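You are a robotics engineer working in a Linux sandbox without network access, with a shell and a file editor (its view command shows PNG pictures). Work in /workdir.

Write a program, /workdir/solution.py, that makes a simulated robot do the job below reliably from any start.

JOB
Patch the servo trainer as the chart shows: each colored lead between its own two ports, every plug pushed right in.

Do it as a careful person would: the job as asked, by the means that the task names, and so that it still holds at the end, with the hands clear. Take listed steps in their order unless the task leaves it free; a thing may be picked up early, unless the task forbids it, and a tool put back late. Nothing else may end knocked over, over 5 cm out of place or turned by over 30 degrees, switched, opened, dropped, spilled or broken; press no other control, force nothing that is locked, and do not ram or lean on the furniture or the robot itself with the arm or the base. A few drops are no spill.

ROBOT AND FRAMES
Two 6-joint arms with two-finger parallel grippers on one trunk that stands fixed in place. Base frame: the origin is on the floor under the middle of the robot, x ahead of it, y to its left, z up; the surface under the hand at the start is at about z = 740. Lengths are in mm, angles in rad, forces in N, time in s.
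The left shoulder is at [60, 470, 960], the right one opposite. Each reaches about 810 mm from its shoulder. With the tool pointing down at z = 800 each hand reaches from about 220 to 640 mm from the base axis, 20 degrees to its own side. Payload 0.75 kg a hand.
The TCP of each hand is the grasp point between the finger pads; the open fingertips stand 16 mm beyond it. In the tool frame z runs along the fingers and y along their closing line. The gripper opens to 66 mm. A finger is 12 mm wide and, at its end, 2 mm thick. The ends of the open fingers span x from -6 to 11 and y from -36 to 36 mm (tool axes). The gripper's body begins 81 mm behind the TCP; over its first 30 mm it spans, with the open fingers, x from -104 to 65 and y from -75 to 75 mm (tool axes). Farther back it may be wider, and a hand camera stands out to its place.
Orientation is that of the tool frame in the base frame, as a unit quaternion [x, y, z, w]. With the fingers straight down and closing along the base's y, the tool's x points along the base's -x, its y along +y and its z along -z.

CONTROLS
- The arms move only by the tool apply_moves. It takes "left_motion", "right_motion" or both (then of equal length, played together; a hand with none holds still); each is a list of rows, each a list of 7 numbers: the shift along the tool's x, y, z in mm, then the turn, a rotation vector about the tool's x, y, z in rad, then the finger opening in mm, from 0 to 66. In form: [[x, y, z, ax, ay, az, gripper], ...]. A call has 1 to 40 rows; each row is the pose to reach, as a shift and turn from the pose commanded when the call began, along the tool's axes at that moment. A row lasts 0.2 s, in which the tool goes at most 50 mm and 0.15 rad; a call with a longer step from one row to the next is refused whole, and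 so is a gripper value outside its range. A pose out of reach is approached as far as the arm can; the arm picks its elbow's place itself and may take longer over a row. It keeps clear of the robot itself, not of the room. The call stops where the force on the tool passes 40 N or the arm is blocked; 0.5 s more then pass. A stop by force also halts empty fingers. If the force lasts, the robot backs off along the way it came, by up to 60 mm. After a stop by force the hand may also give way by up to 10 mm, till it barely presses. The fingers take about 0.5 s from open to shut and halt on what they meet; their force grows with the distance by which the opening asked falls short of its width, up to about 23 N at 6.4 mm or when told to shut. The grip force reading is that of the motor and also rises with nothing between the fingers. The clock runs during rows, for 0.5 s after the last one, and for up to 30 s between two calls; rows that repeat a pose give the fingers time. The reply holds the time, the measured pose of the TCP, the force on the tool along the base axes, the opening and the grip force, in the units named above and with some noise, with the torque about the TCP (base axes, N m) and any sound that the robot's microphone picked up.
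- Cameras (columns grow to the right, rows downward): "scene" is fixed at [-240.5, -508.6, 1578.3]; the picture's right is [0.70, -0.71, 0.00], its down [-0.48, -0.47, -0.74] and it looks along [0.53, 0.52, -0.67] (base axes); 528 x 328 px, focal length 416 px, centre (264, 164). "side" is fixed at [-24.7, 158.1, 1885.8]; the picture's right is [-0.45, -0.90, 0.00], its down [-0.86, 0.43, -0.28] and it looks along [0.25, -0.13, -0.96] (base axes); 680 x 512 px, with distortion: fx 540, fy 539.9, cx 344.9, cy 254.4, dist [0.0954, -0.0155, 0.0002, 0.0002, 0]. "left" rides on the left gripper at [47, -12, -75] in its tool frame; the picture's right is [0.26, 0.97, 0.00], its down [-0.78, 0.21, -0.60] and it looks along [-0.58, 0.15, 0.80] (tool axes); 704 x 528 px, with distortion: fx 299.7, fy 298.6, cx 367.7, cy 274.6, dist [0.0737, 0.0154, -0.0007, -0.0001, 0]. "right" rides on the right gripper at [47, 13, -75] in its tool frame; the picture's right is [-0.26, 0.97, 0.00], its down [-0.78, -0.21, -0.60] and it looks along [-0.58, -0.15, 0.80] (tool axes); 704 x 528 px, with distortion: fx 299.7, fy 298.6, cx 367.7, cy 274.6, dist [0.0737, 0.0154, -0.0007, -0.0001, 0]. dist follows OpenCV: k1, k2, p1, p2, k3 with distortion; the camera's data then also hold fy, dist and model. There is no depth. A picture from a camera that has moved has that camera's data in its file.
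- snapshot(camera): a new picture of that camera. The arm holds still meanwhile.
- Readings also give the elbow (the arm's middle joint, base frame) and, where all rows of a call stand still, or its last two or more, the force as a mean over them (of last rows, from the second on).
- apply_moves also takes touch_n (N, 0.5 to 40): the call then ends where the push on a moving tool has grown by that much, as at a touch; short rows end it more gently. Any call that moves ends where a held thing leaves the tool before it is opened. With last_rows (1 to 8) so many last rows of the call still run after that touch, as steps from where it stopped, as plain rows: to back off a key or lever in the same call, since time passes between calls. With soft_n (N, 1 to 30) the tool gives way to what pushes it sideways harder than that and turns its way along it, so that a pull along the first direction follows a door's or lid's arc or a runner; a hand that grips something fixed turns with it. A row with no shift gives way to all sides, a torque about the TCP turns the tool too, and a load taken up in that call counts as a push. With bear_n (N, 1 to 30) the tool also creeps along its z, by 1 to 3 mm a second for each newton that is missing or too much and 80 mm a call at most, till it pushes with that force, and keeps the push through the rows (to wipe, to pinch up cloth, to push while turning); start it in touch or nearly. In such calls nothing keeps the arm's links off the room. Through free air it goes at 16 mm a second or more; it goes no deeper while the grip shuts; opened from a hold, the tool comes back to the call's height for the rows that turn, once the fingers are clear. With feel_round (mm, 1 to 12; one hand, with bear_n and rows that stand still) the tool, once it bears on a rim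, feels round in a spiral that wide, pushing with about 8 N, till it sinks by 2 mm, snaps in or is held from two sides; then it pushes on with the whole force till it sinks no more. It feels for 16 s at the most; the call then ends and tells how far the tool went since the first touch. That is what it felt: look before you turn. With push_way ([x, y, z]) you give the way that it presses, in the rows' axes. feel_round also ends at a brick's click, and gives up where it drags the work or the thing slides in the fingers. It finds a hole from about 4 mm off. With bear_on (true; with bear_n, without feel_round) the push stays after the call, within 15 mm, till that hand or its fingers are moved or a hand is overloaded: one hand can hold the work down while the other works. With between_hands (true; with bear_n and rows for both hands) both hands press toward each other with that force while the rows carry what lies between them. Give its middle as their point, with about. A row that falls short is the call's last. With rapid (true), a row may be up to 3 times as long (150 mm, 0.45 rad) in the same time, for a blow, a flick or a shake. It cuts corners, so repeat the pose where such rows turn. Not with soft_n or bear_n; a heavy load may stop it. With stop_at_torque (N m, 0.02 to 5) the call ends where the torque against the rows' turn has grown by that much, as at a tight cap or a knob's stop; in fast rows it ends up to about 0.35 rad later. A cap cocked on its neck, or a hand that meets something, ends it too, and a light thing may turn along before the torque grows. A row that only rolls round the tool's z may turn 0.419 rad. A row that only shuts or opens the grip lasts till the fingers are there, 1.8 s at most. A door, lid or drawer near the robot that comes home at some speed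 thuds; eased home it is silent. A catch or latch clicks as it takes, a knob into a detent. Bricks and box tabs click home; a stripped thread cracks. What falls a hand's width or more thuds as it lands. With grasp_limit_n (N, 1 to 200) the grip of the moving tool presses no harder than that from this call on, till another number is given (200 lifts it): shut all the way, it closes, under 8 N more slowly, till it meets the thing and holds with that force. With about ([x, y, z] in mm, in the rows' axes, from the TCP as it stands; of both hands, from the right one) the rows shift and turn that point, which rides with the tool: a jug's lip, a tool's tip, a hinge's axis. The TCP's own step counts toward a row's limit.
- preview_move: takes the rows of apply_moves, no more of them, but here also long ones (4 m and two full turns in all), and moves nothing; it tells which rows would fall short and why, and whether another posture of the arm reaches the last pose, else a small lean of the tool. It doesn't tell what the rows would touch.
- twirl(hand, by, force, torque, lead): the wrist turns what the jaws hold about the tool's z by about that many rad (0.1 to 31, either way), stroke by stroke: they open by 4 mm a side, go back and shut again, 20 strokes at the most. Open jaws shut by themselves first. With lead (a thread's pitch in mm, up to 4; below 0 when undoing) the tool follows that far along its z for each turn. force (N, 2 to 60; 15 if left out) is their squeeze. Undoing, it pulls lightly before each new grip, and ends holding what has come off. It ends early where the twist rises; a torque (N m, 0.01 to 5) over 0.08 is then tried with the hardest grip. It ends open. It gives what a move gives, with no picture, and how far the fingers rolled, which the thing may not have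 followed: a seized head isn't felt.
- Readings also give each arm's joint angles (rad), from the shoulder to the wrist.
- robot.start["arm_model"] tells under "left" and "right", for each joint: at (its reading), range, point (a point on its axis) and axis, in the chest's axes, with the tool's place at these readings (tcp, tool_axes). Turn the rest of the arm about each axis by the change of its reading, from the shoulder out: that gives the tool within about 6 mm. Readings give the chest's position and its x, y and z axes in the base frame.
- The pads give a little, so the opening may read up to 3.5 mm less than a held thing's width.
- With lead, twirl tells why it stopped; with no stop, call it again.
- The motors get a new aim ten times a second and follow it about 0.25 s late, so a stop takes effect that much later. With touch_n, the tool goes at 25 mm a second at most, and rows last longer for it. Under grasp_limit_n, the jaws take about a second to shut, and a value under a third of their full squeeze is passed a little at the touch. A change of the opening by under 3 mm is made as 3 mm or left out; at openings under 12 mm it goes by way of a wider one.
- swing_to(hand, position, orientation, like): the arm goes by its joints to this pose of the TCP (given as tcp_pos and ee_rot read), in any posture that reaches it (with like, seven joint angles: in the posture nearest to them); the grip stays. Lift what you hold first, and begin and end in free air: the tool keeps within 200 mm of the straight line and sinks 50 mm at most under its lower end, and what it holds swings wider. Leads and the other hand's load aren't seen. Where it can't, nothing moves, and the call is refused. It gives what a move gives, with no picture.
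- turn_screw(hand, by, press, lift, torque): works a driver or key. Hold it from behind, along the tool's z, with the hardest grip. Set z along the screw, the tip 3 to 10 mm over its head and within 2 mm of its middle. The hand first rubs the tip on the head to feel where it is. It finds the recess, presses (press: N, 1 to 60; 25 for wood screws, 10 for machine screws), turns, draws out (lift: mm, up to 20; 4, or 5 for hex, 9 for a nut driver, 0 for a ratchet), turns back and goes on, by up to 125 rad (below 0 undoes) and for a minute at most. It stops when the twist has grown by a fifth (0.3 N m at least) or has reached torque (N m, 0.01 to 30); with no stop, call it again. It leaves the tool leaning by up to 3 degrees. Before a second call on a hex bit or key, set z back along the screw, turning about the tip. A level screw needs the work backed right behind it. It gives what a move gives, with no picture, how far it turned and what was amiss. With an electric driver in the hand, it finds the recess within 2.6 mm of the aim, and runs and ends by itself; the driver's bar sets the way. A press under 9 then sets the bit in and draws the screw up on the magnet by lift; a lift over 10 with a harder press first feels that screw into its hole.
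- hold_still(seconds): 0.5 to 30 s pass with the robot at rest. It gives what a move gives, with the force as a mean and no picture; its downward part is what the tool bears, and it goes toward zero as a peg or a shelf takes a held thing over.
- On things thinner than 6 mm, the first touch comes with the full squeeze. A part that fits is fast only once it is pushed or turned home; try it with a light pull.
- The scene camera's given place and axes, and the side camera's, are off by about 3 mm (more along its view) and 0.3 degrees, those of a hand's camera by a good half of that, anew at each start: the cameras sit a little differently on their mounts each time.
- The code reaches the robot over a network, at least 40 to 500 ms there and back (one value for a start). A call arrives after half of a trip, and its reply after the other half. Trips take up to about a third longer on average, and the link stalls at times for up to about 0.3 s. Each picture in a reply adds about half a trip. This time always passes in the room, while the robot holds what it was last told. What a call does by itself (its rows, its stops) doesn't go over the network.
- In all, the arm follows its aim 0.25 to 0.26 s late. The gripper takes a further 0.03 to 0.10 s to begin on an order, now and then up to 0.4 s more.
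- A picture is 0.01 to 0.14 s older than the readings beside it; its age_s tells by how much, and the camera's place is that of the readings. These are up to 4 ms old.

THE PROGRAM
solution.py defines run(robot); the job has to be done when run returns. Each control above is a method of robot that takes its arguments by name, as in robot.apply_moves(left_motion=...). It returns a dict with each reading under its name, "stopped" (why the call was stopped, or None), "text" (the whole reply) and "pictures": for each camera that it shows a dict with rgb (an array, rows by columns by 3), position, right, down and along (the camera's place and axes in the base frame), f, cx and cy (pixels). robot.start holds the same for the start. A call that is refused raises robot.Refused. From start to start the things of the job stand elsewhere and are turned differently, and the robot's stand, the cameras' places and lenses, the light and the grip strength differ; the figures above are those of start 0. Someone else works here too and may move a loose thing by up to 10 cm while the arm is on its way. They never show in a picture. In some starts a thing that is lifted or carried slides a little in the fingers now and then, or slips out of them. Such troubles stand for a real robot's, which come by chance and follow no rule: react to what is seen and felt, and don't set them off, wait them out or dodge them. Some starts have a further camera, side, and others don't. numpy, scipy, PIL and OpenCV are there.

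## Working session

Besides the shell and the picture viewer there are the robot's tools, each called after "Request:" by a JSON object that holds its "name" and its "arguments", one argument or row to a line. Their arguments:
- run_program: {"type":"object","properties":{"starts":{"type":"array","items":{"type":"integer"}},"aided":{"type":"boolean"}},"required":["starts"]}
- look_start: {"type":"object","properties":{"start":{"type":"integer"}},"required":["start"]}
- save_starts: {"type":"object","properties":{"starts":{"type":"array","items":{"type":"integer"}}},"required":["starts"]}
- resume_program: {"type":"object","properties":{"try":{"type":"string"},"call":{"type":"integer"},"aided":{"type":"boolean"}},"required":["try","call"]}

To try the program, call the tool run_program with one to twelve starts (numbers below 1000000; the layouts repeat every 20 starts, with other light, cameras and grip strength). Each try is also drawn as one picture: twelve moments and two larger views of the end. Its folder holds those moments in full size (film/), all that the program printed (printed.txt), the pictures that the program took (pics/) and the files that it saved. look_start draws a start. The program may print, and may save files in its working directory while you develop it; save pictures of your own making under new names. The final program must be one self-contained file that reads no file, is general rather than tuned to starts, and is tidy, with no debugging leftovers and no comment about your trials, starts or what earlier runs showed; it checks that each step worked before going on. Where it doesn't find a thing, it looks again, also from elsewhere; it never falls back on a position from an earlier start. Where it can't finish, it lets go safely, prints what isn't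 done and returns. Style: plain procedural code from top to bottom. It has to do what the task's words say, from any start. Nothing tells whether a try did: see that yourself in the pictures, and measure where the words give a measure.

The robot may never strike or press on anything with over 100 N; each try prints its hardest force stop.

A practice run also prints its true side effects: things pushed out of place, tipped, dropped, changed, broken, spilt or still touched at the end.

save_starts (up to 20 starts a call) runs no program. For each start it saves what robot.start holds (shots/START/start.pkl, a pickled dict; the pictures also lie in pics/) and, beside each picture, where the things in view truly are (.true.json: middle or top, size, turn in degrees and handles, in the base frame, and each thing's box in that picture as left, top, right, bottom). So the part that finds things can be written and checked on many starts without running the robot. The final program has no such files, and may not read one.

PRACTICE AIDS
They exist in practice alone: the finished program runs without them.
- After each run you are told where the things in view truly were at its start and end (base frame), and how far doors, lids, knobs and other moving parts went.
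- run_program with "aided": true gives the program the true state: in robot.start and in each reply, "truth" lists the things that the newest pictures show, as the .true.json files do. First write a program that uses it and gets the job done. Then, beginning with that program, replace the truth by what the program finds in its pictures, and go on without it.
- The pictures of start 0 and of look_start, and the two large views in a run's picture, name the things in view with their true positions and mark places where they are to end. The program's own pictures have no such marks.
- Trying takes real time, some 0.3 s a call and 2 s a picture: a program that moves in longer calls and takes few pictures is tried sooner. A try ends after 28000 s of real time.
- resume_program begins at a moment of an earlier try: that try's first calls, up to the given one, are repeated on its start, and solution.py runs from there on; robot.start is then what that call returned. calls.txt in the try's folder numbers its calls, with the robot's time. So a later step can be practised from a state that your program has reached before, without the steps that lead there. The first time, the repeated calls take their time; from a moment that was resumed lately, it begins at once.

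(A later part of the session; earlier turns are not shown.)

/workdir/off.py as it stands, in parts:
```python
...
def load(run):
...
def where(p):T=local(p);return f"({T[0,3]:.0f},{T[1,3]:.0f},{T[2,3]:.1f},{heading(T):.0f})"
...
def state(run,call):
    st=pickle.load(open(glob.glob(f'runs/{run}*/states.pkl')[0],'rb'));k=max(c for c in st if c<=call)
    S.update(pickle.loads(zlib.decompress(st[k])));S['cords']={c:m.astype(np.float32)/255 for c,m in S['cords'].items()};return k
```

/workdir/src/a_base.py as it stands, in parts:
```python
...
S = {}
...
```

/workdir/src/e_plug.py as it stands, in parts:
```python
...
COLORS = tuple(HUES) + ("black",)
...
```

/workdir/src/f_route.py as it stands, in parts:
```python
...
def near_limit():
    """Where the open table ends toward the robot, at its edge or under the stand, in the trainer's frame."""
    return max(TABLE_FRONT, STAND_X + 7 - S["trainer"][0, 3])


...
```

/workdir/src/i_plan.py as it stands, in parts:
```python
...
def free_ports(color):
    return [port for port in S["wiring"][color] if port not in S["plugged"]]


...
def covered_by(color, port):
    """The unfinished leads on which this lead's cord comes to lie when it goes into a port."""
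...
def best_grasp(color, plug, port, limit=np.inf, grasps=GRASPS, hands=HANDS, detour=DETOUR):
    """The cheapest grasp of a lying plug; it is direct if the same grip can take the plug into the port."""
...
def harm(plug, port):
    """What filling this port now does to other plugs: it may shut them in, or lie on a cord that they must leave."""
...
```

```bash
cd /workdir; cat src/j_act.py; cat src/dev.py; cat o1.txt o2.txt | sort -n
```

```text
# ---------------------------------------------------------------- taking and laying down

LIFT = 65.0


def hover(job):
    """Go over the job's plug and look at it closely; the job takes the grasp that suits what is seen."""
    color = job["plug"]["color"]
    for _ in range(3):
        hand, before = job["hand"], job["plug"]["pose"]
        if not travel(hand, posture(hand, shift(0, 0, HOVER) @ job["tool"]), OPEN):
            return False
        view = look(hand)
        note_table(view)
        seen = [plug for plug in lying(color) if plug["view"] is view and apart(plug["pose"], before) < 70]
        if not seen:
            say("not seen from hover")  #D
            S["lying"] = [plug for plug in S["lying"] if plug["color"] != color or apart(plug["pose"], before) > 1]
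            S["phantoms"][color].append(before)
            return False
        plug = min(seen, key=lambda plug: apart(plug["pose"], before))
        best = best_grasp(color, plug["pose"], job["port"], detour=job["detour"])
        same = best and best_grasp(color, plug["pose"], job["port"], best["cost"] + 3, [job["grasp"]], [hand], job["detour"])
        say("hover", where(plug["pose"]), brief(plug), best and (best["grasp"]["name"], round(best["cost"], 1)), bool(same))  #D
        if best is None:
            return False
        job.update(same or best, plug=plug)
        if same and apart(plug["pose"], before) < 20 and plug["pose"][:3, 0] @ before[:3, 0] > 0.9:
            return True
    return False


def holding(hand):
    return -2 < S[hand]["opening"] - S[hand]["width"] < 2.6


def pick_up(job):
    """Close the fingers on the job's plug and lift it."""
    hand, tool = job["hand"], job["tool"]
    S[hand]["caught"] = False
    S[hand]["width"] = 2 * (BODY_R if job["grasp"]["station"] < BODY_HALF else PIN_R) - 1
    steer(hand, [shift(0, 0, height) @ tool for height in (20, 8, 3, 0)])
    miss = apart(hand_pose(hand), tool)
    if miss < (5.5 if job["plug"]["color"] in S["setbacks"] else 4):
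        set_grip(hand, 0)
    say("grip", (inv(levelled(job["plug"]["pose"])) @ hand_pose(hand) @ inv(job["grasp"]["tool"]))[:3, 3], S[hand]["opening"], S[hand]["force"])  #D
    S[hand]["held"] = pinched(inv(hand_pose(hand)) @ levelled(job["plug"]["pose"]))
    if holding(hand):
        forget(job["plug"])
        ends = carry(local(job["plug"]["pose"]), [(x, 0, PORT_Z - BODY_R) for x in range(-20, 51, 10)])
        if any(box_distance(ends, *plugged_box(port)) < 10 for port in S["plugged"]):
            tool = job["tool"] = pose(pos=S["trainer"][:3, 0] * (plugged_box(0)[0][0] - 10 - ends[:, 0].max())) @ tool
            say("draw back", ends[:, 0].max())  #D
            go(hand, shift(0, 0, 5) @ tool, 8, rest=0)
        go(hand, shift(0, 0, HOVER) @ tool, 8, rest=0)
        go(hand, shift(0, 0, LIFT) @ tool, 10, rest=0)
    return holding(hand)


def let_go(hand):
    """Open the fingers where they are and draw the hand up."""
    relax(hand)
    set_grip(hand, OPEN)
    go(hand, shift(0, 0, 30) @ hand_pose(hand), 8, rest=0)
    rise(hand)


def carry_to(hand, tool):
    """Carry the held plug; a stop on the way means that it has caught on a cord."""
    q = posture(hand, tool)
    if q is not None:
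        S[hand]["caught"] = not follow(hand, best_route(hand, S[hand]["q"], q, OPEN, 18, S[hand]["held"])[0])
    return q is not None and holding(hand) and apart(hand_pose(hand), tool) < 10


def lay_down(job):
    """Lay the held plug on a free spot, or else back where it came from; returns the place."""
    hand, held = job["hand"], S[job["hand"]]["held"]
    tool = None if S[hand]["caught"] else best_spot(hand, held, job)
    lowest = carry(local(job["tool"] @ held), [(TAIL, 0, 0), (PIN_TIP, 0, 0)])[:, 2].min()
    for tool in ([] if tool is None else [tool]) + [shift(0, 0, max(PIN_R - lowest, 0)) @ job["tool"]]:
        say("lay down at", where(tool @ held))  #D
        if holding(hand) and carry_to(hand, shift(0, 0, HOVER) @ tool):
            steer(hand, [shift(0, 0, height) @ tool for height in (10, 0)])
            break
    place = local(hand_pose(hand))[:2, 3]
    let_go(hand)
    return place


def tug(plan):
    """Pinch a cord on the table and pull it a short way."""
    hand, color, point = plan["hand"], plan["color"], plan["point"]
    say("TUG", color, point, plan["move"], plan["end"], hand, plan["grasp"]["name"], round(plan["cost"], 1))  #D
    S["tugs"][color].append(point)
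    if not travel(hand, posture(hand, shift(0, 0, HOVER) @ plan["tool"]), plan["grasp"]["opening"]):
        return
    note_table(look(hand))
    offsets = cord_points(color)[:, :2] - point
    offset = min(offsets, key=np.linalg.norm, default=np.full(2, np.inf))
    say("cord offset", offset)  #D
    if np.linalg.norm(offset) < 15:
        tool = shift(*(S["trainer"][:2, :2] @ offset)) @ plan["tool"]
        steer(hand, [shift(0, 0, height) @ tool for height in (20, 8, 3, 0)])
        set_grip(hand, 0)
        say("pinched", S[hand]["opening"], (inv(tool) @ hand_pose(hand))[:3, 3], S[hand]["force"])  #D
        for move, height in (((0, 0), 15), (plan["move"], 15), (plan["move"], 5)):
            if not go(hand, shift(*move, height) @ tool, 8, rest=0):
                break
        say("pulled", S[hand]["opening"], S[hand]["force"])  #D
        let_go(hand)


# ---------------------------------------------------------------- plugging in

HOME, STAYS, PUSH_Z = 30.0, 14.5, -2.5
FACE_AIMS = np.array([(0, 0), (0, 0), (0, 0), (2, 0), (-2, 0), (0, 2.5), (0, -2.5), (2.5, -2), (2.5, 2), (-2.5, 2),
                      (-2.5, -2), (0, -4.5), (4, 0), (0, 4.5), (-4, 0)]) + (0, 0.5)
WIGGLE = np.array([(0, 0)] * 3 + [(0, -2), (1.5, 0), (0, 2), (-1.5, 0)] * 4)


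def check_grip(view, color):
    """Measure anew how the plug sits in the fingers; False if it is back to front or not to be made out."""
    arm, fine = S[view["hand"]], np.linspace(-1, 1, 7)
    score, held = match_grip(view, color, arm["held"], np.arange(-39, 40, 1.5), range(-9, 10), (-0.5, 0, 0.5), range(-3, 7))
    held = match_grip(view, color, held, np.linspace(-2, 2, 9), fine, fine[2:5], fine)[1]
    change = untwist(inv(arm["held"]) @ held)  #D
    say("grip check", round(score, 1), view["opening"], change[:3], round(np.degrees(change[4])), "tip", carry(inv(arm["held"]) @ held, [PIN_TIP, 0, 0]) - [PIN_TIP, 0, 0])  #D
    if score > 4:
        arm["held"] = held
    if cord_score(view, color, hand_pose(view["hand"]) @ arm["held"]) < -0.5:
        say("REVERSED")  #D
        arm["held"] = arm["held"] @ turn("z", 180)
        return False
    return score > 4 or S["setbacks"].count(color) > 3


def has_swung(view, color):
    """Whether the face has turned the plug pin down in the fingers instead of letting it in."""
    arm = S[view["hand"]]
    score, held = match_grip(view, color, pitched(arm["held"], 75), range(-30, 31, 2), range(-15, 4), (0,), range(-6, 7))
    straight = max(match_grip(view, color, arm["held"], range(-20, 21, 2), range(-15, 4), (0,), range(-3, 4))[0], 5)
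    say("swung?", round(score, 1), round(straight, 1), "SWUNG" * bool(score > straight))  #D
    if score > straight:
        arm["held"] = held
    return score > straight


def ring_in(view, port):
    """A port's pose, shifted along the face till its ring matches the picture."""
    angles, shifted = np.arange(40) * np.pi / 20, np.zeros(3)
    outs = np.c_[0 * angles, np.cos(angles), np.sin(angles)]
    for span in (6, 4, 2, 2):
        uv, left, up = project(view, carry(port_pose(port), RING_R * outs + shifted + 0.1 * np.diag([0, 1, 1])[:, None]))
        inward = uv.mean(0) - uv
        inward /= np.linalg.norm(inward, axis=1)[:, None]
        offset, peak, level, ok = edge_search(view["gray"], uv, inward, span)
        ok &= (sample(view["clear"], uv, 0.0) > 0.99) & (peak > np.maximum(0.08 * level, 2.5))
        slope = 10 * np.c_[((left - uv) * inward).sum(1), ((up - uv) * inward).sum(1), 0.1 * np.ones(len(uv))]
        fit = least_squares(lambda x: np.r_[(slope @ x - offset)[ok], (x[:2] + shifted[1:]) * 0.3, x[2] * 3],
                            np.zeros(3), loss="cauchy", f_scale=span / 4)
        shifted[1:] += fit.x[:2]
    hits = (np.abs(fit.fun[:-3]) < 0.7).sum()
    say("ring", hits, shifted, round(fit.x[2], 1))  #D
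    return port_pose(port) @ pose(pos=shifted * (hits >= 12))


def socket_in(view, port):
    """A port's pose as a picture from above shows it; the picture also refines the calibration."""
    fit = track_trainer(view, inv(view["pose"]) @ S["trainer"], (6, 4, 3, 2, 2), (2.0, 0.006))
    if fit["hits"] > 120 and len(S["sights"]) < 45 and add_sight(view, fit):
        calibrate()
        place_view(view)
    socket = port_pose(port, view["pose"] @ fit["seen"] if fit["hits"] >= 60 and fit["share"] > 0.45 else None)
    say("socket", fit["hits"], round(fit["share"], 2), (inv(port_pose(port)) @ socket)[:3, 3])  #D
    return socket


def seated_depth(view, socket, color):
    """How deep the plug of this color sits in a port, or None if the picture shows none there; a shallow one may sag."""
    def best_fit(starts, spread):
        return max((fit_plug(view, color, socket @ start, spread, (5, 3, 2, 2), 0.0, roll) for roll in (0, 45) for start in starts),
                   key=lambda fit: fit["hits"] + fit["ends"])

    best = best_fit([shift(depth - PIN_TIP) for depth in (30, 26, 22, 18, 14, 10)], (4.0, 0.5, 0.3, 0.15, 0.02, 0.02))
    if best["share"] < 0.6:
        sagging = best_fit([turn("z", yaw) @ turn("y", -sag) @ shift(depth - PIN_TIP) for yaw in (-5, 0, 5)
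                            for sag in (3, 9) for depth in (11, 6)], (3.0, 1.5, 1.0, 0.15, 0.04, 0.04))
        best = sagging if sagging["share"] > 0.65 and sagging["hits"] > max(best["hits"], 18) else best
    depth = (inv(socket) @ best["pose"])[0, 3] + PIN_TIP
    say("seated", color, round(depth, 1), brief(best))  #D
    return depth if best["hits"] >= 12 and best["share"] > 0.33 and best["ends"] >= 3 and depth < HOME + 2.5 else None


def point_in(hand, socket, point):
    """Where a point that rides on the tool is in a port's frame."""
    return (inv(socket) @ hand_pose(hand) @ point)[:3, 3]


def creep(hand, socket, point, aims, end, most, lead, run_up=4.0):
    """Creep along a port's axis till a point on the tool is at end, or for one step past the plug's snap.

    Each stall brings the next aim and a harder push. Returns where the point got to and whether it snapped.
    """
    force, stalls, snapped = 0.0, 0, False
    trace = []  #D
    for _ in range(50):
        before = point_in(hand, socket, point)
        if (before[0] > end or stalls == len(aims)) and not snapped:
            break
        aim = aims[min(stalls, len(aims) - 1)]
        goal = socket @ shift(before[0] + 2.5, *(aim + lead)) @ inv(point)
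        behind = joints_for(hand, pose(pos=socket[:3, 0] * -run_up) @ hand_pose(hand))
        moved = follow(hand, [joints_for(hand, goal)], push=socket[:3, 0] * force, origin=behind)
        after, load = point_in(hand, socket, point), np.linalg.norm(S[hand]["force"])
        trace.append(f"{force:.0f}:{after[0]:.1f},{after[1]:.1f},{after[2]:.1f}/{-S[hand]['force'] @ socket[:3, 0]:.0f}")  #D
        done, snapped = snapped, snapped or "snap" in S["heard"]
        if done or not moved or np.linalg.norm(after[1:] - aim) > 8:
            break
        lead[:] = np.clip(lead + 0.4 * (aim - after[1:]), -4, 4)
        if after[0] < before[0] + 0.7:
            stalls += 1
            force = min(force + 3 * (load < 34), most)
        elif after[0] > before[0] + 3:
            force = max(force - 4, 0)
    say("creep", "snap" * snapped, " ".join(trace))  #D
    return point_in(hand, socket, point), snapped


def feed(hand, port, socket, tip):
    """Find the hole with the held plug's tip and push the pin in as far as the grip can; False if it is not found."""
    lead = steer(hand, [socket @ shift(depth, *FACE_AIMS[0]) @ inv(tip) for depth in (-9, -6, -3.5)])
    if lead is None:
        return False
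    lead = (lead @ socket[:3, :3])[1:]
    entry, _ = creep(hand, socket, tip, FACE_AIMS, 7, 6, lead, 1.0)
    if entry[0] < 7 or not holding(hand):
        return False
    for attempt, aim in enumerate((0.6 * entry[1:], (0, 0), (0, -1), (0, 1.5))):
        if attempt:
            say("BACK OFF", entry)  #D
            go(hand, socket @ shift(entry[0] - 3, *aim) @ inv(tip))
        entry, snapped = creep(hand, socket, tip, aim + WIGGLE[:10], HOME + 1, 18, lead)
        if snapped:
            S["snapped"].add(port)
        if snapped or entry[0] > STAYS + 3 or not holding(hand):
            break
    return True


def plug_in(job):
    """Carry the held plug to its port and put its pin in far enough to stay; True if it is likely to be there."""
    hand, color, port = job["hand"], job["plug"]["color"], job["port"]
    socket, way, swung = port_pose(port), way_in(hand, S[hand]["held"], port), False
    for depth in sorted({job["lane"] + PIN_TIP, GATE_DEPTH}):
        if not (way and carry_to(hand, tool_for(socket, S[hand]["held"], way[1], depth, 0, GATE_RISE))):
            return False
    for pitch in (0, -2, 0, -3.5):
        way = not swung and check_grip(look(hand), color) and way_in(hand, S[hand]["held"], port)
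        if not (way and holding(hand)):
            return False
        steer(hand, [tool_for(socket, S[hand]["held"], way[1], depth, 0, above) for depth, above in ((-32, 6), (-14, 1))], 10)
        view = look(hand)
        if not (holding(hand) and check_grip(view, color)):
            return False
        socket, tip = ring_in(view, port), S[hand]["held"] @ shift(PIN_TIP) @ turn("x", -way[1]) @ turn("y", pitch)
        if feed(hand, port, socket, tip):
            if port in S["snapped"]:
                return True
            relax(hand)
            view = look(hand)
            swung = has_swung(view, color)
            if not swung and (seated_depth(view, socket, color) or point_in(hand, socket, tip)[0]) > STAYS:
                return True
        back = socket[:3, 0] * -(point_in(hand, socket, tip)[0] + 15)
        if not (holding(hand) and go(hand, pose(pos=back) @ hand_pose(hand), 4, rest=0) and holding(hand)):
            return True
        go(hand, pose(pos=socket[:3, :3] @ (-30, 0, 15)) @ hand_pose(hand))
    return False


def pusher(tilt, roll):
    """The point of the tool that pushes a plug from behind: just over the front corners of the fingertips."""
    return inv(turn("x", roll) @ tool_at([0, 0, PUSH_Z], 0, tilt) @ shift(3, 0, -16))


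def straddle(hand, socket, point, x):
    """Lower the open fingers on both sides of a port's axis, this far along it; the lead it took, or None."""
    for heights in ((30, 10, 3, 0), (15, 5, 0), (20, 10, 3, 0)):
        lead = steer(hand, [socket @ shift(x, 0, height) @ inv(point) for height in heights], 12)
        say("straddle", point_in(hand, socket, point)) if np.hypot(*point_in(hand, socket, point)[1:]) >= 3 else 0  #D
        if lead is not None and np.hypot(*point_in(hand, socket, point)[1:]) < 3:
            return lead
    return None


def push(hand, socket, point, depth):
    """Close the fingers loosely behind a plug's body and push ever harder till it snaps home or goes no farther."""
    lead, snapped = straddle(hand, socket, point, depth - PIN_TIP - BODY_HALF - 5), False
    if lead is not None:
        set_grip(hand, 8)
        end = HOME - PIN_TIP - BODY_HALF + 3
        _, snapped = creep(hand, socket, point, WIGGLE * 0.6, end, 42, (lead @ socket[:3, :3])[1:])
        go(hand, pose(pos=socket[:3, 0] * -2) @ hand_pose(hand))
    set_grip(hand, OPEN)
    go(hand, shift(-4, 0, 30) @ hand_pose(hand), 8, rest=0)
    return snapped


def pull_out(hand, port, socket, point, depth):
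    """Draw out a plug that does not go home, tip it so that a cord on its pin slides off, and lay it down."""
    say("PULL OUT", port)  #D
    arm, color, outward = S[hand], S["plugged"][port], turn("z", 180)
    if straddle(hand, socket, point, depth - PIN_TIP) is not None:
        set_grip(hand, 0)
    arm["width"] = np.clip(arm["opening"], 2 * BODY_R - 1, 2 * BODY_R)
    arm["held"] = pinched(inv(hand_pose(hand)) @ socket @ shift(depth - PIN_TIP))
    for _ in range(4):
        if holding(hand):
            creep(hand, socket @ outward, point @ outward, WIGGLE * 0.6, PIN_TIP - 8, 36, np.zeros(2))
    if not (holding(hand) and point_in(hand, socket, point)[0] < 10 - PIN_TIP):
        let_go(hand)
        return
    del S["plugged"][port]
    S["snapped"].discard(port)
    go(hand, pose(pos=socket[:3, 0] * -35) @ hand_pose(hand), 4, rest=0)
    carry_to(hand, socket @ shift(-120, 0, 50) @ turn("y", 40) @ inv(arm["held"]))
    lay_down({"hand": hand, "plug": {"color": color}, "port": port, "mate": None,
              "tool": socket @ shift(-130, 0, BODY_R - PORT_Z) @ inv(arm["held"])})
    forget_lead(color)


def is_home(port, depth):
    """A plug that has snapped is given some leeway once it has also been pushed from behind."""
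    return depth is not None and depth > HOME - (2.0 if port in S["snapped"] and port in S["pushes"] else 0.8)


def press_home(port):
    """Look at the plug in a port and push it till it is right in; returns the last picture if nothing moved after it."""
    socket, color, options, view, unseen = port_pose(port), S["plugged"][port], [], None, 0
    for hand, tilt, roll in itertools.product(HANDS, (25, 32), (0, 10, -10, 20, -20)):
        point = pusher(tilt, roll)
        over, *low = (posture(hand, socket @ shift(x, 0, z) @ inv(point))
                      for x, z in ((-20 if port in S["snapped"] else -32, 95), (-55, 0), (-31, 0)))
        if over is not None and all(q is not None for q in low):
            cost = strain(low[1]) + abs(roll) / 10 + (tilt - 25) / 10 + 0.3 * np.abs(over - S[hand]["q"]).max()
            options.append([cost, hand, point, over])
    for attempt in range(6 if options else 0):
        option = min(options, key=lambda option: option[0])
        _, hand, point, over = option
        option[0] += 0.7 * attempt
        if not travel(hand, over, OPEN):
            continue
        view = look(hand)
        socket = socket_in(view, port)
        depth = seated_depth(view, socket, color)
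        if depth is None:
            option[0] += 2
            unseen += 1
            if unseen == 3:
                del S["plugged"][port]
                S["snapped"].discard(port)
                break
        elif is_home(port, depth):
            S["home"].add(port)
            break
        elif S["pushes"].count(port) == 15:
            break
        else:
            view = None
            S["pushes"].append(port)
            if S["pushes"].count(port) % 4 == 0:
                pull_out(hand, port, socket, point, depth)
                if port not in S["plugged"]:
                    break
            elif push(hand, socket, point, depth):
                S["snapped"].add(port)
                break
    return view

import pickle,time as _time
np.set_printoptions(suppress=True,linewidth=200,precision=1)
LOG=[];CAP=1650
class Cap(Exception): pass
_f=open('log.txt','w')
def say(*a):
    print(f"[{S.get('calls',0)} v{len(VIEWS)-1}]",*a,file=_f);_f.flush()
def wrap_robot(robot):
    class W: pass
    w=W();w.Refused=robot.Refused;w.start=robot.start
    def mk(n):
        def f(**k):
            if S.get('calls',0)>CAP: raise Cap()
            r=getattr(robot,n)(**k);S['calls']=S.get('calls',0)+1;S['t']=r.get('time',S.get('t',0))
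            LOG.append((n,k,{a:b for a,b in r.items() if a!='pictures'}))
            if 'thud' in str(r.get('heard','')): say('THUD',r['heard'])
            if r.get('stopped') or 'short' in r['text']: say('STOP',r['stopped'],[l for l in r['text'].split('\n') if not l.startswith(('left_','right_','chest','time','left j','right j','stop'))])
            return r
        return f
    for n in ('apply_moves','snapshot','swing_to','hold_still','preview_move'): setattr(w,n,mk(n))
    return w
VIEWS=[]
_look=look
def look(hand):
    v=_look(hand);VIEWS.append({**{k:x for k,x in v.items() if k not in('rgb','gray','clear')},'jpg':None,'call':S['calls'],'held':S[hand].get('held'),'plugged':dict(S['plugged'])});say('look',len(VIEWS)-1,hand[0]) if False else None;return v
_check_grip=check_grip
def true_plug(color,near):
    t=[x for x in LOG[-1][2].get('truth',[]) if x['name']==color+' plug']
    return min(t,key=lambda x:np.linalg.norm(np.array(x['centre'])-near)) if t else None
def check_grip(view,color,*a):
    ok=_check_grip(view,color,*a);hand=view['hand'];P=true_pose(hand,view['q'])@S[hand]['held'];c=carry(P,[10,0,0])
    t=true_plug(color,c)
    if t:
        tr=S['trainer'][:3,3];F=shift(470 if tr[0]<495 else 520,round((tr[1]-10)/50)*50+10,740);L=local(P)
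        say('   TRUTH centre est-true',carry(L,[10,0,0])-carry(inv(F),t['centre']),'true',carry(inv(F),t['centre']),'tilt',t.get('tilt'),'yaw',t.get('yaw'),t.get('foot_top_z'),'est pitch',round(np.degrees(np.arcsin(L[2,0])),1),'head',round(heading(L),1))
    return ok
def dump():
    pickle.dump((LOG,VIEWS,state()),open('log.pkl','wb'))
def resume(robot,path):
    S.update(pickle.load(open('/workdir/runs/'+path+'/log.pkl','rb'))[2]);S['robot']=wrap_robot(robot)
def extra(r): return [l for l in r['text'].split('\n') if not l.startswith(('left_','right_','chest','time','left j','right j'))]

def state(): return {**{k:v for k,v in S.items() if k!='robot'},'lying':[{**p,'view':None} for p in S['lying']]}
def where(p):T=local(p);return f"({T[0,3]:.0f},{T[1,3]:.0f},{T[2,3]:.1f},{heading(T):.0f})"
def brief(f): return f"h{f['hits']} s{f['share']:.2f} e{f['ends']} r{f['rear']} p{f['pin']} t{f['tip']}"
STATES={}
_next_job=next_job
def next_job():
    import copy;st=state();st['cords']={c:(m*255).astype(np.uint8) for c,m in st['cords'].items()};STATES[S['calls']]=zlib.compress(pickle.dumps(st),1);return _next_job()
import zlib
_run=run
def run(robot):
    try: _run(robot)
    except Cap: say('CAP')
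    finally: dump();pickle.dump(STATES,open('states.pkl','wb'));say('END',S.get('t'),sorted(S['home']),'cpu',round(_time.process_time()),'MB',__import__('resource').getrusage(0).ru_maxrss//1000)
def resume(robot,path,call):
    S.update(pickle.loads(zlib.decompress(pickle.load(open('/workdir/runs/'+path+'/states.pkl','rb'))[call])));S['robot']=wrap_robot(robot)
    S['cords']={c:m.astype(np.float32)/255 for c,m in S['cords'].items()};S.setdefault('tugs',{c:[] for c in COLORS});S['calls']=call
0 blu6 blu7[h11] red1[h11] red0[h34] gre10[h19] gre5[h30] lay-yel(-192>40) yel3 yel4 ora11[h30] TUG-oraW ora2 bla8WIND1.0 bla9 12 8s
1 gre10[h8] gre5 blu6 blu7 lay-bla(191>-160) bla9 bla8 lay-ora(362>240) ora2 ora11[h8] red1 red0 lay-yel(-137>80) yel3 yel4 12 4s
2 gre5 gre10[h8] ora11[h8] ora2[h8] red0 red1 blu6 blu7 yel3 yel4 lay-bla(1>-200) bla9 bla8 12 2s
3 blu6 blu7 ora11[h8] gre10 gre5 ora2[h8] red1 red0 lay-bla(146>80) bla9 bla8 lay-yel(-92>120) yel3 yel4 12 4s
4 gre5 gre10[h8] blu6 lay-bla(90>-120) bla9 red1[h11] red0[h30] yel3 yel4 bla8[h11] blu7WIND0.2 ora11 TUG-oraW ora2 12 6s
5 blu6 blu7 gre5 ora2[h8] lay-red(342>320) red0 red1 yel3 gre10 ora11 yel4 bla9 bla8 12 4s
6 TUG-ora blu6 blu7 ora2[h12] red0 red1 ora11[h19] gre5 gre10[h8]WIND0.2 lay-yel(-173>80) yel3 yel4 lay-bla(148>-120) bla9 bla8 12 3s
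7 bla8 gre5 lay-blu(-106>-40) blu6 blu7 ora11[h12] ora2 lay-yel(-205>-40) bla9[h8] gre10[h8] yel3 yel4 lay-red(308>280) red0 red1 12 5s
8 gre10[h8] gre5 blu6 blu7 ora11[h8] red1[h19] lay-yel(-182>40) yel4 lay-bla(169>-120) ora2WIND0.2 red0 yel3[h12] bla9 bla8 12 3s
9 blu6 blu7 gre5 lay-gre(-243>-240) gre10[h8] ora11[h8] ora2[h8] red1[h8] lay-yel(-169>80) yel4 yel3[h8] lay-bla(106>-120) red0 bla9 bla8 12 4s
10 blu6 gre5 ora11[h8] ora2[h8] red1 red0 yel3 yel4 gre10[h30] TUG-bluW blu7 lay-bla(88>80) bla9 bla8 12 3s
11 blu6 blu7 red0 lay-bla(124>0) bla9 bla8 gre5 gre10[h8] red1[h11] ora11[h8] ora2WIND0.2 lay-yel(-120>120) yel3 yel4 12 3s
12 blu6 blu7 gre5 lay-bla(200>-80) bla9 bla8 red1[h11] lay-yel(-122>40) yel3 yel4 red0[h30] lay-ora(-306>-280) ora11 TUG-oraW ora2 gre10 12 10s
13 TUG-ora red0 blu6 blu7 lay-bla(52>-80) bla9 bla8 gre5 red1 gre10[h8] ora2 ora11[h8] yel3 yel4 12 5s
14 gre5 gre10[h8] yel3 yel4 blu6 blu7 ora11 ora2[h8] red1 red0 bla9 bla8 12 5s
15 blu6 blu7 ora11[h8] gre5 gre10[h8] ora2[h8] red0 red1[h8] lay-bla(114>-160) bla9 bla8 yel3 yel4 12 4s
16 TUG-gre gre5 gre10 blu6 blu7 ora11[h8] ora2[h12] red0 red1 lay-bla(128>-120) bla9 bla8 yel3 yel4 12 4s
17 blu6 blu7 gre10[h8] ora11[h8] lay-bla(59>-80) bla9 bla8 gre5 ora2[h11] red0 red1WIND0.2 lay-yel(-167>80) yel3 yel4 12 3s
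18 blu6 blu7 red1[h11] gre5 yel3 yel4 red0[h30] lay-bla(79>40) bla8 aside-gre(-314>-280) ora11 TUG-oraW ora2 gre10 bla9 12 6s
19 gre5 blu7 blu6 ora11[h8] ora2[h8] gre10[h8] red1 red0 lay-yel(-165>80) yel3 yel4 lay-bla(136>80) bla9 bla8 12 3s
```

```bash
cd /workdir; cat src/a_base.py src/f_route.py; cat off.py
```

```text
"""Patch the servo trainer as its chart shows.

Lengths are in mm, angles in rad unless a name says degrees. A pose is a 4 x 4 matrix.
The trainer's frame has its origin on the table under the middle of the row of ports,
x into the ports and z up. A plug's frame has its origin in the middle of its body and
x along its pin.
"""
import itertools

import cv2
import numpy as np
from scipy import ndimage
from scipy.optimize import least_squares
from scipy.sparse.csgraph import dijkstra
from scipy.spatial.transform import Rotation

HANDS = ("left", "right")
OTHER = {"left": "right", "right": "left"}
SIDE = {"left": 1.0, "right": -1.0}
JOINTS = [0, 1, 3, 4, 5, 6]
TABLE_Z = 740.0

PORT_Y = 297.5 - np.cumsum([0, 70, 45, 45, 70, 45, 45, 70, 45, 70, 45, 45])
MODULES = ((0, 0), (1, 3), (4, 6), (7, 8), (9, 11))
PORT_Z = 47.0
RING_R = 8.6
PANEL_HALF = 31.05
PANEL_Z = (4.2, 80.7)
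LABEL_X = (4.95, 54.5)
BOX_SIZE = (100.0, 331.0, 85.2)
TABLE_FRONT, TABLE_SIDE = -300.0, 625.0

S = {}


# ---------------------------------------------------------------- geometry

def pose(rot=None, pos=None):
    out = np.eye(4)
    if rot is not None:
        out[:3, :3] = rot
    if pos is not None:
        out[:3, 3] = pos
    return out


def shift(x=0.0, y=0.0, z=0.0):
    return pose(pos=[x, y, z])


def turn(axis, degrees):
    return pose(Rotation.from_euler(axis, degrees, degrees=True).as_matrix())


def twist(v):
    return pose(Rotation.from_rotvec(v[3:6]).as_matrix(), v[:3])


def untwist(t):
    return np.r_[t[:3, 3], Rotation.from_matrix(t[:3, :3]).as_rotvec()]


def inv(t):
    return pose(t[:3, :3].T, -t[:3, :3].T @ t[:3, 3])


def carry(t, points):
    return np.asarray(points, float) @ t[:3, :3].T + t[:3, 3]


def blend(a, b, u):
    rot = Rotation.from_matrix(a[:3, :3].T @ b[:3, :3]).as_rotvec()
    return pose(a[:3, :3] @ Rotation.from_rotvec(u * rot).as_matrix(), a[:3, 3] + u * (b[:3, 3] - a[:3, 3]))


def apart(a, b):
    return np.linalg.norm(a[:3, 3] - b[:3, 3])


def heading(t):
    return np.degrees(np.arctan2(t[1, 0], t[0, 0]))


def levelled(t):
    return pose(pos=t[:3, 3]) @ turn("z", heading(t))


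def wrap(degrees):
    return (degrees + 180.0) % 360.0 - 180.0


def tool_at(pos, yaw=0.0, tilt=0.0, roll=0.0):
    """The tool over pos, facing yaw, its fingers tilted forward from straight down."""
    return pose(pos=pos) @ turn("z", yaw) @ turn("x", roll) @ turn("y", 180.0 - tilt)


# ---------------------------------------------------------------- cameras

def make_view(picture):
    axes = np.array([picture["right"], picture["down"], picture["along"]], float).T
    rgb = np.asarray(picture["rgb"]).astype(np.float32)
    return {"rgb": rgb, "gray": cv2.GaussianBlur(rgb.mean(2), (0, 0), 0.7),
            "pose": pose(Rotation.from_matrix(axes).as_matrix(), picture["position"]),
            "f": np.array([picture["f"], picture.get("fy", picture["f"])], float),
            "c": np.array([picture["cx"], picture["cy"]], float),
            "dist": np.array(picture.get("dist", np.zeros(5)), float)}


def pixels(view, cam_points):
    """Pixels of points given in the camera's frame; far outside for those not in front."""
    depth = np.maximum(cam_points[..., 2], 1e-3)
    x = np.clip(cam_points[..., 0] / depth, -2.0, 2.0)
    y = np.clip(cam_points[..., 1] / depth, -2.0, 2.0)
    k1, k2, p1, p2, k3 = view["dist"]
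    r = x * x + y * y
    gain = np.maximum(1 + r * (k1 + r * (k2 + r * k3)), 0.7)
    u = x * gain + 2 * p1 * x * y + p2 * (r + 2 * x * x)
    v = y * gain + 2 * p2 * x * y + p1 * (r + 2 * y * y)
    return np.stack([u, v], -1) * view["f"] + view["c"]


def project(view, points):
    return pixels(view, carry(inv(view["pose"]), points))


def sample(image, uv, outside=np.nan):
    uv = np.asarray(uv, np.float32)
    flat = uv.reshape(-1, 2)
    count = len(flat)
    flat = np.pad(flat, ((0, 1024 - count % 1024), (0, 0))).reshape(-1, 1024, 2)
    got = cv2.remap(image, flat, None, cv2.INTER_LINEAR, borderValue=(outside,) * 4)
    return got.reshape((-1,) + image.shape[2:])[:count].reshape(uv.shape[:-1] + image.shape[2:])


def edge_search(image, uv, normals, span):
    """The steepest rise of image along each normal: offset, steepness, level and validity."""
    steps = np.arange(-span - 0.5, span + 0.6, 0.5)
    profile = sample(image, uv[:, None] + steps[None, :, None] * normals[:, None])
    ok = np.isfinite(profile).all(1)
    profile = np.nan_to_num(profile)
    slope = profile[:, 2:] - profile[:, :-2]
    rows = np.arange(len(uv))
    best = np.clip(slope.argmax(1), 1, slope.shape[1] - 2)
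    before, peak, after = slope[rows, best - 1], slope[rows, best], slope[rows, best + 1]
    offset = steps[1:-1][best] + 0.25 * (before - after) / np.minimum(before - 2 * peak + after, -1e-6)
    return offset, peak, profile[rows, best + 1], ok & (peak >= before) & (peak >= after)



# ---------------------------------------------------------------- keeping clear

FINGER_SECTIONS = np.array([(-80, -26, 18, 7, 30), (-55, -31, 28, 7, 30), (-35, -22, 16, 5, 26), (0, -9, 10, 1.5, 10),
                            (16, -3, 7, 0, 2)])
HAND_BLOCKS = (((-40, -75, -110), (28, 75, -75)), ((35, -28, -100), (62, 28, -68)),
               ((-118, -22, -140), (-40, 22, -85)), ((-40, -45, -200), (40, 45, -110)))
FIXTURES = (((0, -BOX_SIZE[1], -10), BOX_SIZE), ((35, -358, -10), (65, 358, 12)),
            ((52, -300, 0), (106, -247, 122)), ((135, -600, 0), (400, 600, 300)))
STAND_X, STAND_Z = 180.0, 840.0
HAND_Y, ELBOW_Y, ELBOW_X = 600.0, 520.0, -130.0


def block_points(low, high, step):
    axes = [np.linspace(a, b, int((b - a) / step) + 2) for a, b in zip(low, high)]
    return np.stack(np.meshgrid(*axes), -1).reshape(-1, 3)


def finger_points():
    rows = []
    for z in np.linspace(-80, 16, 17):
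        front, back, inner, outer = (np.interp(z, FINGER_SECTIONS[:, 0], column) for column in FINGER_SECTIONS.T[1:])
        rows += [(x, y, z) for x in np.linspace(front, back, 4) for y in (inner, outer)]
    return np.array(rows)


BODY_POINTS = np.concatenate([block_points(low, high, 15) for low, high in HAND_BLOCKS])
FINGER_POINTS = finger_points()


def box_distance(points, low, high):
    beyond = np.maximum(np.subtract(low, points), np.subtract(points, high))
    return (np.linalg.norm(np.maximum(beyond, 0), axis=1) + np.minimum(beyond.max(1), 0)).min(initial=50.0)


def near_limit():
    """Where the open table ends toward the robot, at its edge or under the stand, in the trainer's frame."""
    return max(TABLE_FRONT, STAND_X + 7 - S["trainer"][0, 3])


def plugged_box(port):
    return (TAIL - BODY_HALF - 4, PORT_Y[port] - 8, PORT_Z - 8), (0, PORT_Y[port] + 8, PORT_Z + 8)


def clearance(hand, q, opening, floor=-5.0, held=None):
    """The arm's least distance from the trainer, its plugs, the stand and the walls, and its fingers' from floor."""
    fingers = np.r_[on_finger(FINGER_POINTS, 1, opening), on_finger(FINGER_POINTS, -1, opening)]
    if held is not None:
        fingers = np.r_[fingers, carry(held, [(x, 0, 0) for x in (TAIL, 0, BODY_HALF, 32, PIN_TIP + 3)])]
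    points, tool = np.r_[fingers, BODY_POINTS], true_pose(hand, q)
    local = carry(inv(S["trainer"]) @ tool, points)
    gaps = [local[:len(fingers), 2].min() - floor, local[len(fingers):, 2].min() - 18]
    near = local[(local[:, 0] > -80) & (local[:, 2] < 320)]
    gaps += [box_distance(near, *box) for box in FIXTURES + tuple(plugged_box(port) for port in S["plugged"])]
    by_motors, _, (_, _, elbow, *_) = arm_chain(hand, q)
    for frame in (tool, by_motors):
        placed = carry(frame, points)
        gaps += [np.maximum(placed[:, 0] - STAND_X, placed[:, 2] - STAND_Z).min(), HAND_Y - np.abs(placed[:, 1]).max()]
    return min(gaps + [ELBOW_Y - abs(elbow[1]), elbow[0] - ELBOW_X])


def route(hand, start, goal, lift, step):
    """Postures from start to goal: the wrist's joints turn evenly while the TCP goes over an arch of this height."""
    first, last = motor_pose(hand, start)[:3, 3], motor_pose(hand, goal)[:3, 3]
    turning = np.abs(goal - start)[3:].sum()
    count = int(max((np.linalg.norm(last - first) + 2 * lift) / step, turning / 0.14)) + 2
    q, path = start, []
    for u in np.arange(1, count) / count:
        point = first + u * (last - first) + [0, 0, lift * np.sin(np.pi * u) ** 0.5]
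        q = np.r_[q[:3], (start + u * (goal - start))[3:]]
        for _ in range(5):
            miss = point - motor_pose(hand, q)[:3, 3]
            jac = jacobian(hand, q)[:, :3]
            q[:3] += np.clip(np.linalg.solve(jac.T @ jac + 100 * np.eye(3), jac.T @ miss), -0.2, 0.2)
            q[2] = np.clip(q[2], 0.6, 2.9)
        path.append(q)
    return path + [goal]


def best_route(hand, start, goal, opening, step=40, held=None):
    """The lowest route that keeps clear, with its least clearance."""
    def room(q):
        return clearance(hand, q, opening, 20, held)

    wanted, best = min(room(start), room(goal), 15) - 1, None
    for lift in (0, 25, 60) if held is not None else (0, 25, 60, 120, 180):
        path = route(hand, start, goal, lift, step)
        least = min(room(q) for q in path)
        if best is None or least > best[1] + 1:
            best = path, least
        if least >= wanted:
            break
    return best


def parking(hand):
    return joints_for(hand, tool_at([290, SIDE[hand] * 490, 1030], 0, 10))


def rise(hand):
    """Draw the hand straight up from wherever it is low."""
    here = hand_pose(hand)
    height = TABLE_Z + 110 - here[2, 3]
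    if height > 10:
        go(hand, shift(0, 0, height) @ here, 15, rest=0)


def park(hand):
    if np.abs(S[hand]["q"] - parking(hand)).max() > 0.2:
        rise(hand)
        if not follow(hand, best_route(hand, S[hand]["q"], parking(hand), 66)[0], rest=0):
            swing(hand, parking(hand))


def travel(hand, goal, grip):
    """Take an empty hand to a posture, once the other hand is out of the way."""
    park(OTHER[hand])
    for _ in range(2):
        path, least = best_route(hand, S[hand]["q"], goal, max(grip, S[hand]["opening"]))
        if least > 0 and follow(hand, path, grip):
            return True
        say("travel failed", least)  #D
        park(hand)
        set_grip(hand, grip)
    return False


def look_at(point, distance, tilts=(-7, 8, 22)):
    """A picture with this point of the trainer's frame in its clear part, from the handiest side, or None."""
    point = carry(S["trainer"], point)
    options = []
    for hand, share, tilt, roll in itertools.product(HANDS, (1.0, 0.8, 0.65), tilts, (0, 15, 30)):
        tool = tool_at(np.zeros(3), 0, tilt, -SIDE[hand] * roll) @ turn("z", SIDE[hand] * 15)
        tool[:3, 3] = point - carry(tool @ S[hand]["mount"], np.array([0, -0.51, 0.86]) * distance * share)
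        q = posture(hand, tool)
        if q is not None:
            cost = strain(q) + 10 * (1 - share) + abs(tilt - tilts[0]) / 15 + roll / 15
            options.append((cost + np.abs(q - S[hand]["q"])[:3].max(), hand, q))
    for _, hand, q in sorted(options, key=lambda option: option[0]):
        if clearance(hand, q, 66, 60) > 15:
            return look(hand) if travel(hand, q, 66) else None
    return None
import pickle,time,glob,json,sys
exec(''.join(open(f).read() for f in sorted(glob.glob('src/[a-k]_*.py'))))
from lib0 import mont
np.set_printoptions(suppress=True,linewidth=200,precision=1)
def say(*a):print(*a)
def load(run):
    LOG,V,S0=pickle.load(open(glob.glob(f'runs/{run}*/log.pkl')[0],'rb'))
    S.clear();S.update(S0)
    fs=sorted([f for f in glob.glob(glob.glob(f'runs/{run}*/log.pkl')[0][:-7]+'pics/*.png') if 'left' in f or 'right' in f],key=lambda f:int(f.split('/')[-1].split('_')[0]))
    for v,f in zip(V[::-1],fs[::-1]): v['file']=f
    for v in V:
        if 'jpg' in v:continue
        v['rgb']=v['rgb'].astype(np.float32);v['gray']=cv2.GaussianBlur(v['rgb'].mean(2),(0,0),.7)
    return LOG,V
def repose(v):
    v['pose']=true_pose(v['hand'],v['q'])@S[v['hand']]['mount'];return v
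def u8(a,g=1): return np.clip(255*(np.maximum(np.nan_to_num(a),0)/255.)**g,0,255).astype(np.uint8)
def save(name,im): cv2.imwrite('v/'+name+'.png',np.ascontiguousarray(im[:,:,::-1]))
def plane(v,T,xr,yr,s,g=1,grid=10):
    X,Y=np.meshgrid(np.arange(*xr,s),np.arange(*yr,s));im=u8(sample(v['rgb'],project(v,carry(T,np.stack([X,Y,X*0],-1))),0.),g).copy()
    if grid:
        for x in range(int(np.ceil(xr[0]/grid))*grid,int(xr[1]),grid):
            c=int(round((x-xr[0])/s));im[::4,c]=(255,0,255) if x else (255,0,0);cv2.putText(im,str(x),(c+1,9),0,.33,(0,0,255),1)
        for y in range(int(np.ceil(yr[0]/grid))*grid,int(yr[1]),grid):
            c=int(round((y-yr[0])/s));im[c,::4]=(255,0,255) if y else (255,0,0);cv2.putText(im,str(y),(0,c-1),0,.33,(0,0,255),1)
    return im

def get(V,k):
    v=dict(V[k])
    if 'jpg' in v:v['rgb']=(cv2.imread(v['file'])[...,::-1] if v['jpg'] is None else cv2.imdecode(v['jpg'],1)).astype(np.float32);v['gray']=cv2.GaussianBlur(v['rgb'].mean(2),(0,0),.7);S['plugged']=v['plugged']
    return place_view(v)
def where(p):T=local(p);return f"({T[0,3]:.0f},{T[1,3]:.0f},{T[2,3]:.1f},{heading(T):.0f})"
def brief(f): return f"h{f['hits']} s{f['share']:.2f} e{f['ends']} r{f['rear']} p{f['pin']} t{f['tip']}"
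import zlib
def state(run,call):
    st=pickle.load(open(glob.glob(f'runs/{run}*/states.pkl')[0],'rb'));k=max(c for c in st if c<=call)
    S.update(pickle.loads(zlib.decompress(st[k])));S['cords']={c:m.astype(np.float32)/255 for c,m in S['cords'].items()};return k
```

```bash
cd /workdir; cat > t100.py <<'E'
src=open('sim.py').read().split("RUNS=")[0]
exec(src)
RUNS=['027_start140','026_start121','027_start142','026_start123','026_start124','027_start145','027_start146','027_start147','027_start148','027_start149','026_start130','026_start131','027_start152','027_start153','026_start134','027_start155','027_start136','027_start157','026_start138','026_start139']
for L in map(int,sys.argv[1:]):
    run=RUNS[L]
    LOG,V=load(run);state(run,min(pickle.load(open(glob.glob(f'runs/{run}*/states.pkl')[0],'rb'))))
    S['covers']={c:[] for c in COLORS};S['tugs']={c:[] for c in COLORS}
    print('LAYOUT',L,S['trainer'][:3,3],near_limit())
    for p in S['lying']:
        c=p['color']
        s=f"{c:7s}{where(p['pose']):24s}"
        for port in free_ports(c):
            g=best_grasp(c,p['pose'],port)
            s+=f" | {port}: harm {harm(p,port):.0f} cov {covered_by(c,port)} g "+(f"{g['cost']:.1f} {'D' if g['direct'] else '-'}" if g else 'None')
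        print(s)
E
OMP_NUM_THREADS=1 python3 t100.py 0 4 10 12 18
```

```text
LAYOUT 0 [472.7  54.3 742.3] -285.66819484217183
red    (-235,444,7.0,86)        | 0: harm 34 cov ['orange'] g 14.4 - | 1: harm 11 cov ['orange'] g 14.4 -
red    (-250,156,7.0,-94)       | 0: harm 34 cov ['orange'] g 8.8 D | 1: harm 11 cov ['orange'] g 8.8 D
orange (-100,-368,6.9,-90)      | 2: harm 50 cov [] g 10.0 - | 11: harm 79 cov ['yellow', 'green', 'blue', 'black'] g 1.0 D
orange (-96,338,7.0,90)         | 2: harm 50 cov [] g 0.7 D | 11: harm 79 cov ['yellow', 'green', 'blue', 'black'] g 10.0 -
yellow (-83,-474,7.0,-94)       | 3: harm 50 cov ['orange'] g 10.0 - | 4: harm 11 cov ['orange', 'green'] g 10.0 -
yellow (-60,-192,7.0,86)        | 3: harm 50 cov ['orange'] g 16.6 - | 4: harm 11 cov ['orange', 'green'] g 16.6 -
green  (-38,-371,7.0,-83)       | 5: harm 30 cov ['orange', 'black'] g 8.6 D | 10: harm 49 cov ['orange', 'yellow', 'blue', 'black'] g 3.7 D
green  (-72,129,7.0,93)         | 5: harm 30 cov ['orange', 'black'] g 1.6 D | 10: harm 49 cov ['orange', 'yellow', 'blue', 'black'] g 11.6 -
blue   (-153,-380,6.9,-85)      | 6: harm 0 cov ['orange', 'green'] g 4.1 D | 7: harm 11 cov ['orange', 'green', 'black'] g 1.9 D
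blue   (-180,-100,7.0,95)       | 6: harm 0 cov ['orange', 'green'] g 4.2 D | 7: harm 11 cov ['orange', 'green', 'black'] g 2.1 D
black  (-196,127,7.0,-96)       | 8: harm 50 cov ['orange', 'green'] g 5.1 D | 9: harm 58 cov ['orange', 'yellow', 'green'] g 10.0 -
black  (-33,-649,7.0,89)        | 8: harm 50 cov ['orange', 'green'] g None | 9: harm 58 cov ['orange', 'yellow', 'green'] g None
LAYOUT 4 [522.   57.5 742.2] -300.0
red    (-265,347,7.0,93)        | 0: harm 38 cov ['orange', 'black'] g 1.8 D | 1: harm 19 cov ['orange', 'black'] g 1.3 D
red    (-246,59,6.9,-86)        | 0: harm 38 cov ['orange', 'black'] g 3.3 D | 1: harm 19 cov ['orange', 'black'] g 2.8 D
orange (-31,-346,7.0,-91)       | 2: harm 8 cov ['black'] g 10.0 - | 11: harm 19 cov ['yellow', 'green'] g 9.2 D
orange (-27,360,7.0,90)         | 2: harm 8 cov ['black'] g 9.5 D | 11: harm 69 cov ['yellow', 'green'] g 10.0 -
yellow (-132,-83,7.0,77)        | 3: harm 62 cov ['orange', 'black'] g 10.2 D | 4: harm 65 cov ['orange', 'green'] g 10.3 -
yellow (-193,-359,7.0,-103)     | 3: harm 62 cov ['orange', 'black'] g 10.2 - | 4: harm 65 cov ['orange', 'green'] g 10.2 -
green  (-72,-396,7.0,-94)       | 5: harm 0 cov ['orange'] g 10.2 - | 10: harm 8 cov ['orange', 'yellow'] g 1.2 D
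green  (-44,107,7.0,86)         | 5: harm 0 cov ['orange'] g 4.7 D | 10: harm 8 cov ['orange', 'yellow'] g 13.8 -
blue   (-240,-308,6.9,-97)      | 6: harm 0 cov ['orange', 'green'] g 4.4 D | 7: harm 34 cov ['orange', 'yellow', 'green'] g 2.1 D
blue   (-203,-26,7.0,83)        | 6: harm 0 cov ['orange', 'green'] g 4.1 D | 7: harm 34 cov ['orange', 'yellow', 'green'] g 1.8 D
black  (-138,90,7.0,-89)        | 8: harm 34 cov ['orange', 'yellow', 'green'] g 8.9 D | 9: harm 0 cov ['orange', 'green'] g 10.0 -
black  (-149,377,7.0,92)        | 8: harm 34 cov ['orange', 'yellow', 'green'] g 8.9 D | 9: harm 0 cov ['orange', 'green'] g 10.0 -
LAYOUT 10 [523.5  10.5 742.3] -300.0
red    (-267,370,7.0,89)        | 0: harm 38 cov ['orange', 'green'] g 2.5 D | 1: harm 41 cov ['orange', 'green'] g 2.0 D
red    (-270,81,6.9,-90)        | 0: harm 38 cov ['orange', 'green'] g 2.8 D | 1: harm 41 cov ['orange', 'green'] g 2.3 D
orange (-40,-249,7.0,-91)       | 2: harm 38 cov ['green', 'black'] g 13.5 - | 11: harm 38 cov ['yellow', 'blue'] g 3.5 D
orange (-21,459,7.0,89)         | 2: harm 38 cov ['green', 'black'] g 0.0 D | 11: harm 88 cov ['yellow', 'blue'] g 10.0 -
yellow (-211,-337,7.0,-94)      | 3: harm 30 cov ['orange', 'green'] g 10.1 - | 4: harm 11 cov ['orange', 'green'] g 9.1 D
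yellow (-193,-54,7.0,86)        | 3: harm 30 cov ['orange', 'green'] g 9.8 D | 4: harm 11 cov ['orange', 'green'] g 9.9 D
green  (-40,360,7.0,87)         | 5: harm 0 cov ['orange'] g 8.1 D | 10: harm 80 cov ['blue'] g 12.3 -
green  (-79,-147,6.9,-95)       | 5: harm 0 cov ['orange'] g 6.5 D | 10: harm 80 cov ['blue'] g 3.5 D
blue   (-179,-448,7.0,-89)      | 6: harm 0 cov ['orange', 'green'] g 7.3 D | 7: harm 50 cov ['orange', 'green'] g 5.3 D
blue   (-182,-165,7.0,90)       | 6: harm 0 cov ['orange', 'green'] g 3.2 D | 7: harm 50 cov ['orange', 'green'] g 1.2 D
black  (-198,88,7.0,-92)        | 8: harm 50 cov ['orange', 'green'] g 10.1 - | 9: harm 50 cov ['orange'] g 10.1 -
black  (-187,376,7.0,88)        | 8: harm 50 cov ['orange', 'green'] g 10.0 - | 9: harm 50 cov ['orange'] g 10.0 -
LAYOUT 12 [520.4  14.  742.9] -300.0
red    (-157,473,7.0,75)        | 0: harm 96 cov ['orange', 'green', 'black'] g 1.4 D | 1: harm 53 cov ['orange', 'green', 'black'] g 0.9 D
red    (-228,197,7.0,-105)      | 0: harm 96 cov ['orange', 'green', 'black'] g 2.8 D | 1: harm 53 cov ['orange', 'green', 'black'] g 2.3 D
orange (-8,-306,7.0,-85)        | 2: harm 34 cov ['green'] g 30.3 - | 11: harm 8 cov ['yellow'] g 30.3 -
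orange (-51,395,7.0,83)         | 2: harm 34 cov ['green'] g 2.0 D | 11: harm 58 cov ['yellow'] g 10.0 -
yellow (-149,-404,7.0,-83)      | 3: harm 30 cov ['orange', 'green'] g 10.0 - | 4: harm 11 cov ['orange', 'green'] g 10.0 -
yellow (-185,-122,7.0,97)       | 3: harm 30 cov ['orange', 'green'] g 10.0 - | 4: harm 11 cov ['orange', 'green'] g 10.0 -
green  (-49,330,7.0,85)         | 5: harm 0 cov ['orange'] g 8.2 D | 10: harm 58 cov ['orange', 'yellow'] g 14.1 -
green  (-135,-167,7.0,-100)     | 5: harm 0 cov ['orange'] g 4.0 D | 10: harm 58 cov ['orange', 'yellow'] g 0.7 D
blue   (-231,-352,7.0,-84)      | 6: harm 0 cov ['orange', 'green'] g 3.3 D | 7: harm 0 cov ['orange', 'green'] g 1.2 D
blue   (-263,-70,7.0,96)        | 6: harm 0 cov ['orange', 'green'] g 4.3 D | 7: harm 0 cov ['orange', 'green'] g 2.1 D
black  (-126,200,7.0,-100)      | 8: harm 4 cov ['orange', 'green'] g 10.0 - | 9: harm 4 cov ['orange'] g 10.0 -
black  (-113,483,7.0,95)        | 8: harm 4 cov ['orange', 'green'] g 10.1 - | 9: harm 4 cov ['orange'] g 10.1 -
LAYOUT 18 [522.3  12.1 742.7] -300.0
red    (-250,427,7.0,88)        | 0: harm 30 cov ['orange'] g 1.1 D | 1: harm 11 cov ['orange'] g 0.6 D
red    (-257,141,7.0,-92)       | 0: harm 30 cov ['orange'] g 2.8 D | 1: harm 11 cov ['orange'] g 2.4 D
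orange (-33,-250,7.0,-93)       | 2: harm 58 cov ['black'] g 18.5 - | 11: harm 61 cov ['green'] g 13.4 D
orange (-5,457,7.0,87)          | 2: harm 58 cov ['black'] g 0.0 D | 11: harm 111 cov ['green'] g 10.0 -
yellow (-209,-258,7.0,-81)      | 3: harm 80 cov ['orange', 'green'] g 10.0 - | 4: harm 11 cov ['orange', 'green'] g 8.8 D
yellow (-255,25,7.0,99)         | 3: harm 80 cov ['orange', 'green'] g 2.9 D | 4: harm 11 cov ['orange', 'green'] g 2.9 D
green  (-52,-341,7.0,-91)       | 5: harm 0 cov ['orange'] g 6.5 D | 10: harm 50 cov [] g 3.4 D
green  (-46,166,7.0,89)         | 5: harm 0 cov ['orange'] g 5.8 D | 10: harm 50 cov [] g 13.6 -
blue   (-250,-354,7.0,-89)      | 6: harm 0 cov ['orange', 'green'] g 3.4 D | 7: harm 0 cov ['orange', 'green'] g 1.4 D
blue   (-256,-68,7.0,91)        | 6: harm 0 cov ['orange', 'green'] g 7.7 D | 7: harm 0 cov ['orange', 'green'] g 5.6 D
black  (-186,79,7.0,-87)        | 8: harm 0 cov ['orange', 'green'] g 10.8 - | 9: harm 50 cov ['orange', 'green'] g 10.8 -
black  (-206,365,7.0,94)        | 8: harm 0 cov ['orange', 'green'] g 10.0 - | 9: harm 50 cov ['orange', 'green'] g 10.0 -
```

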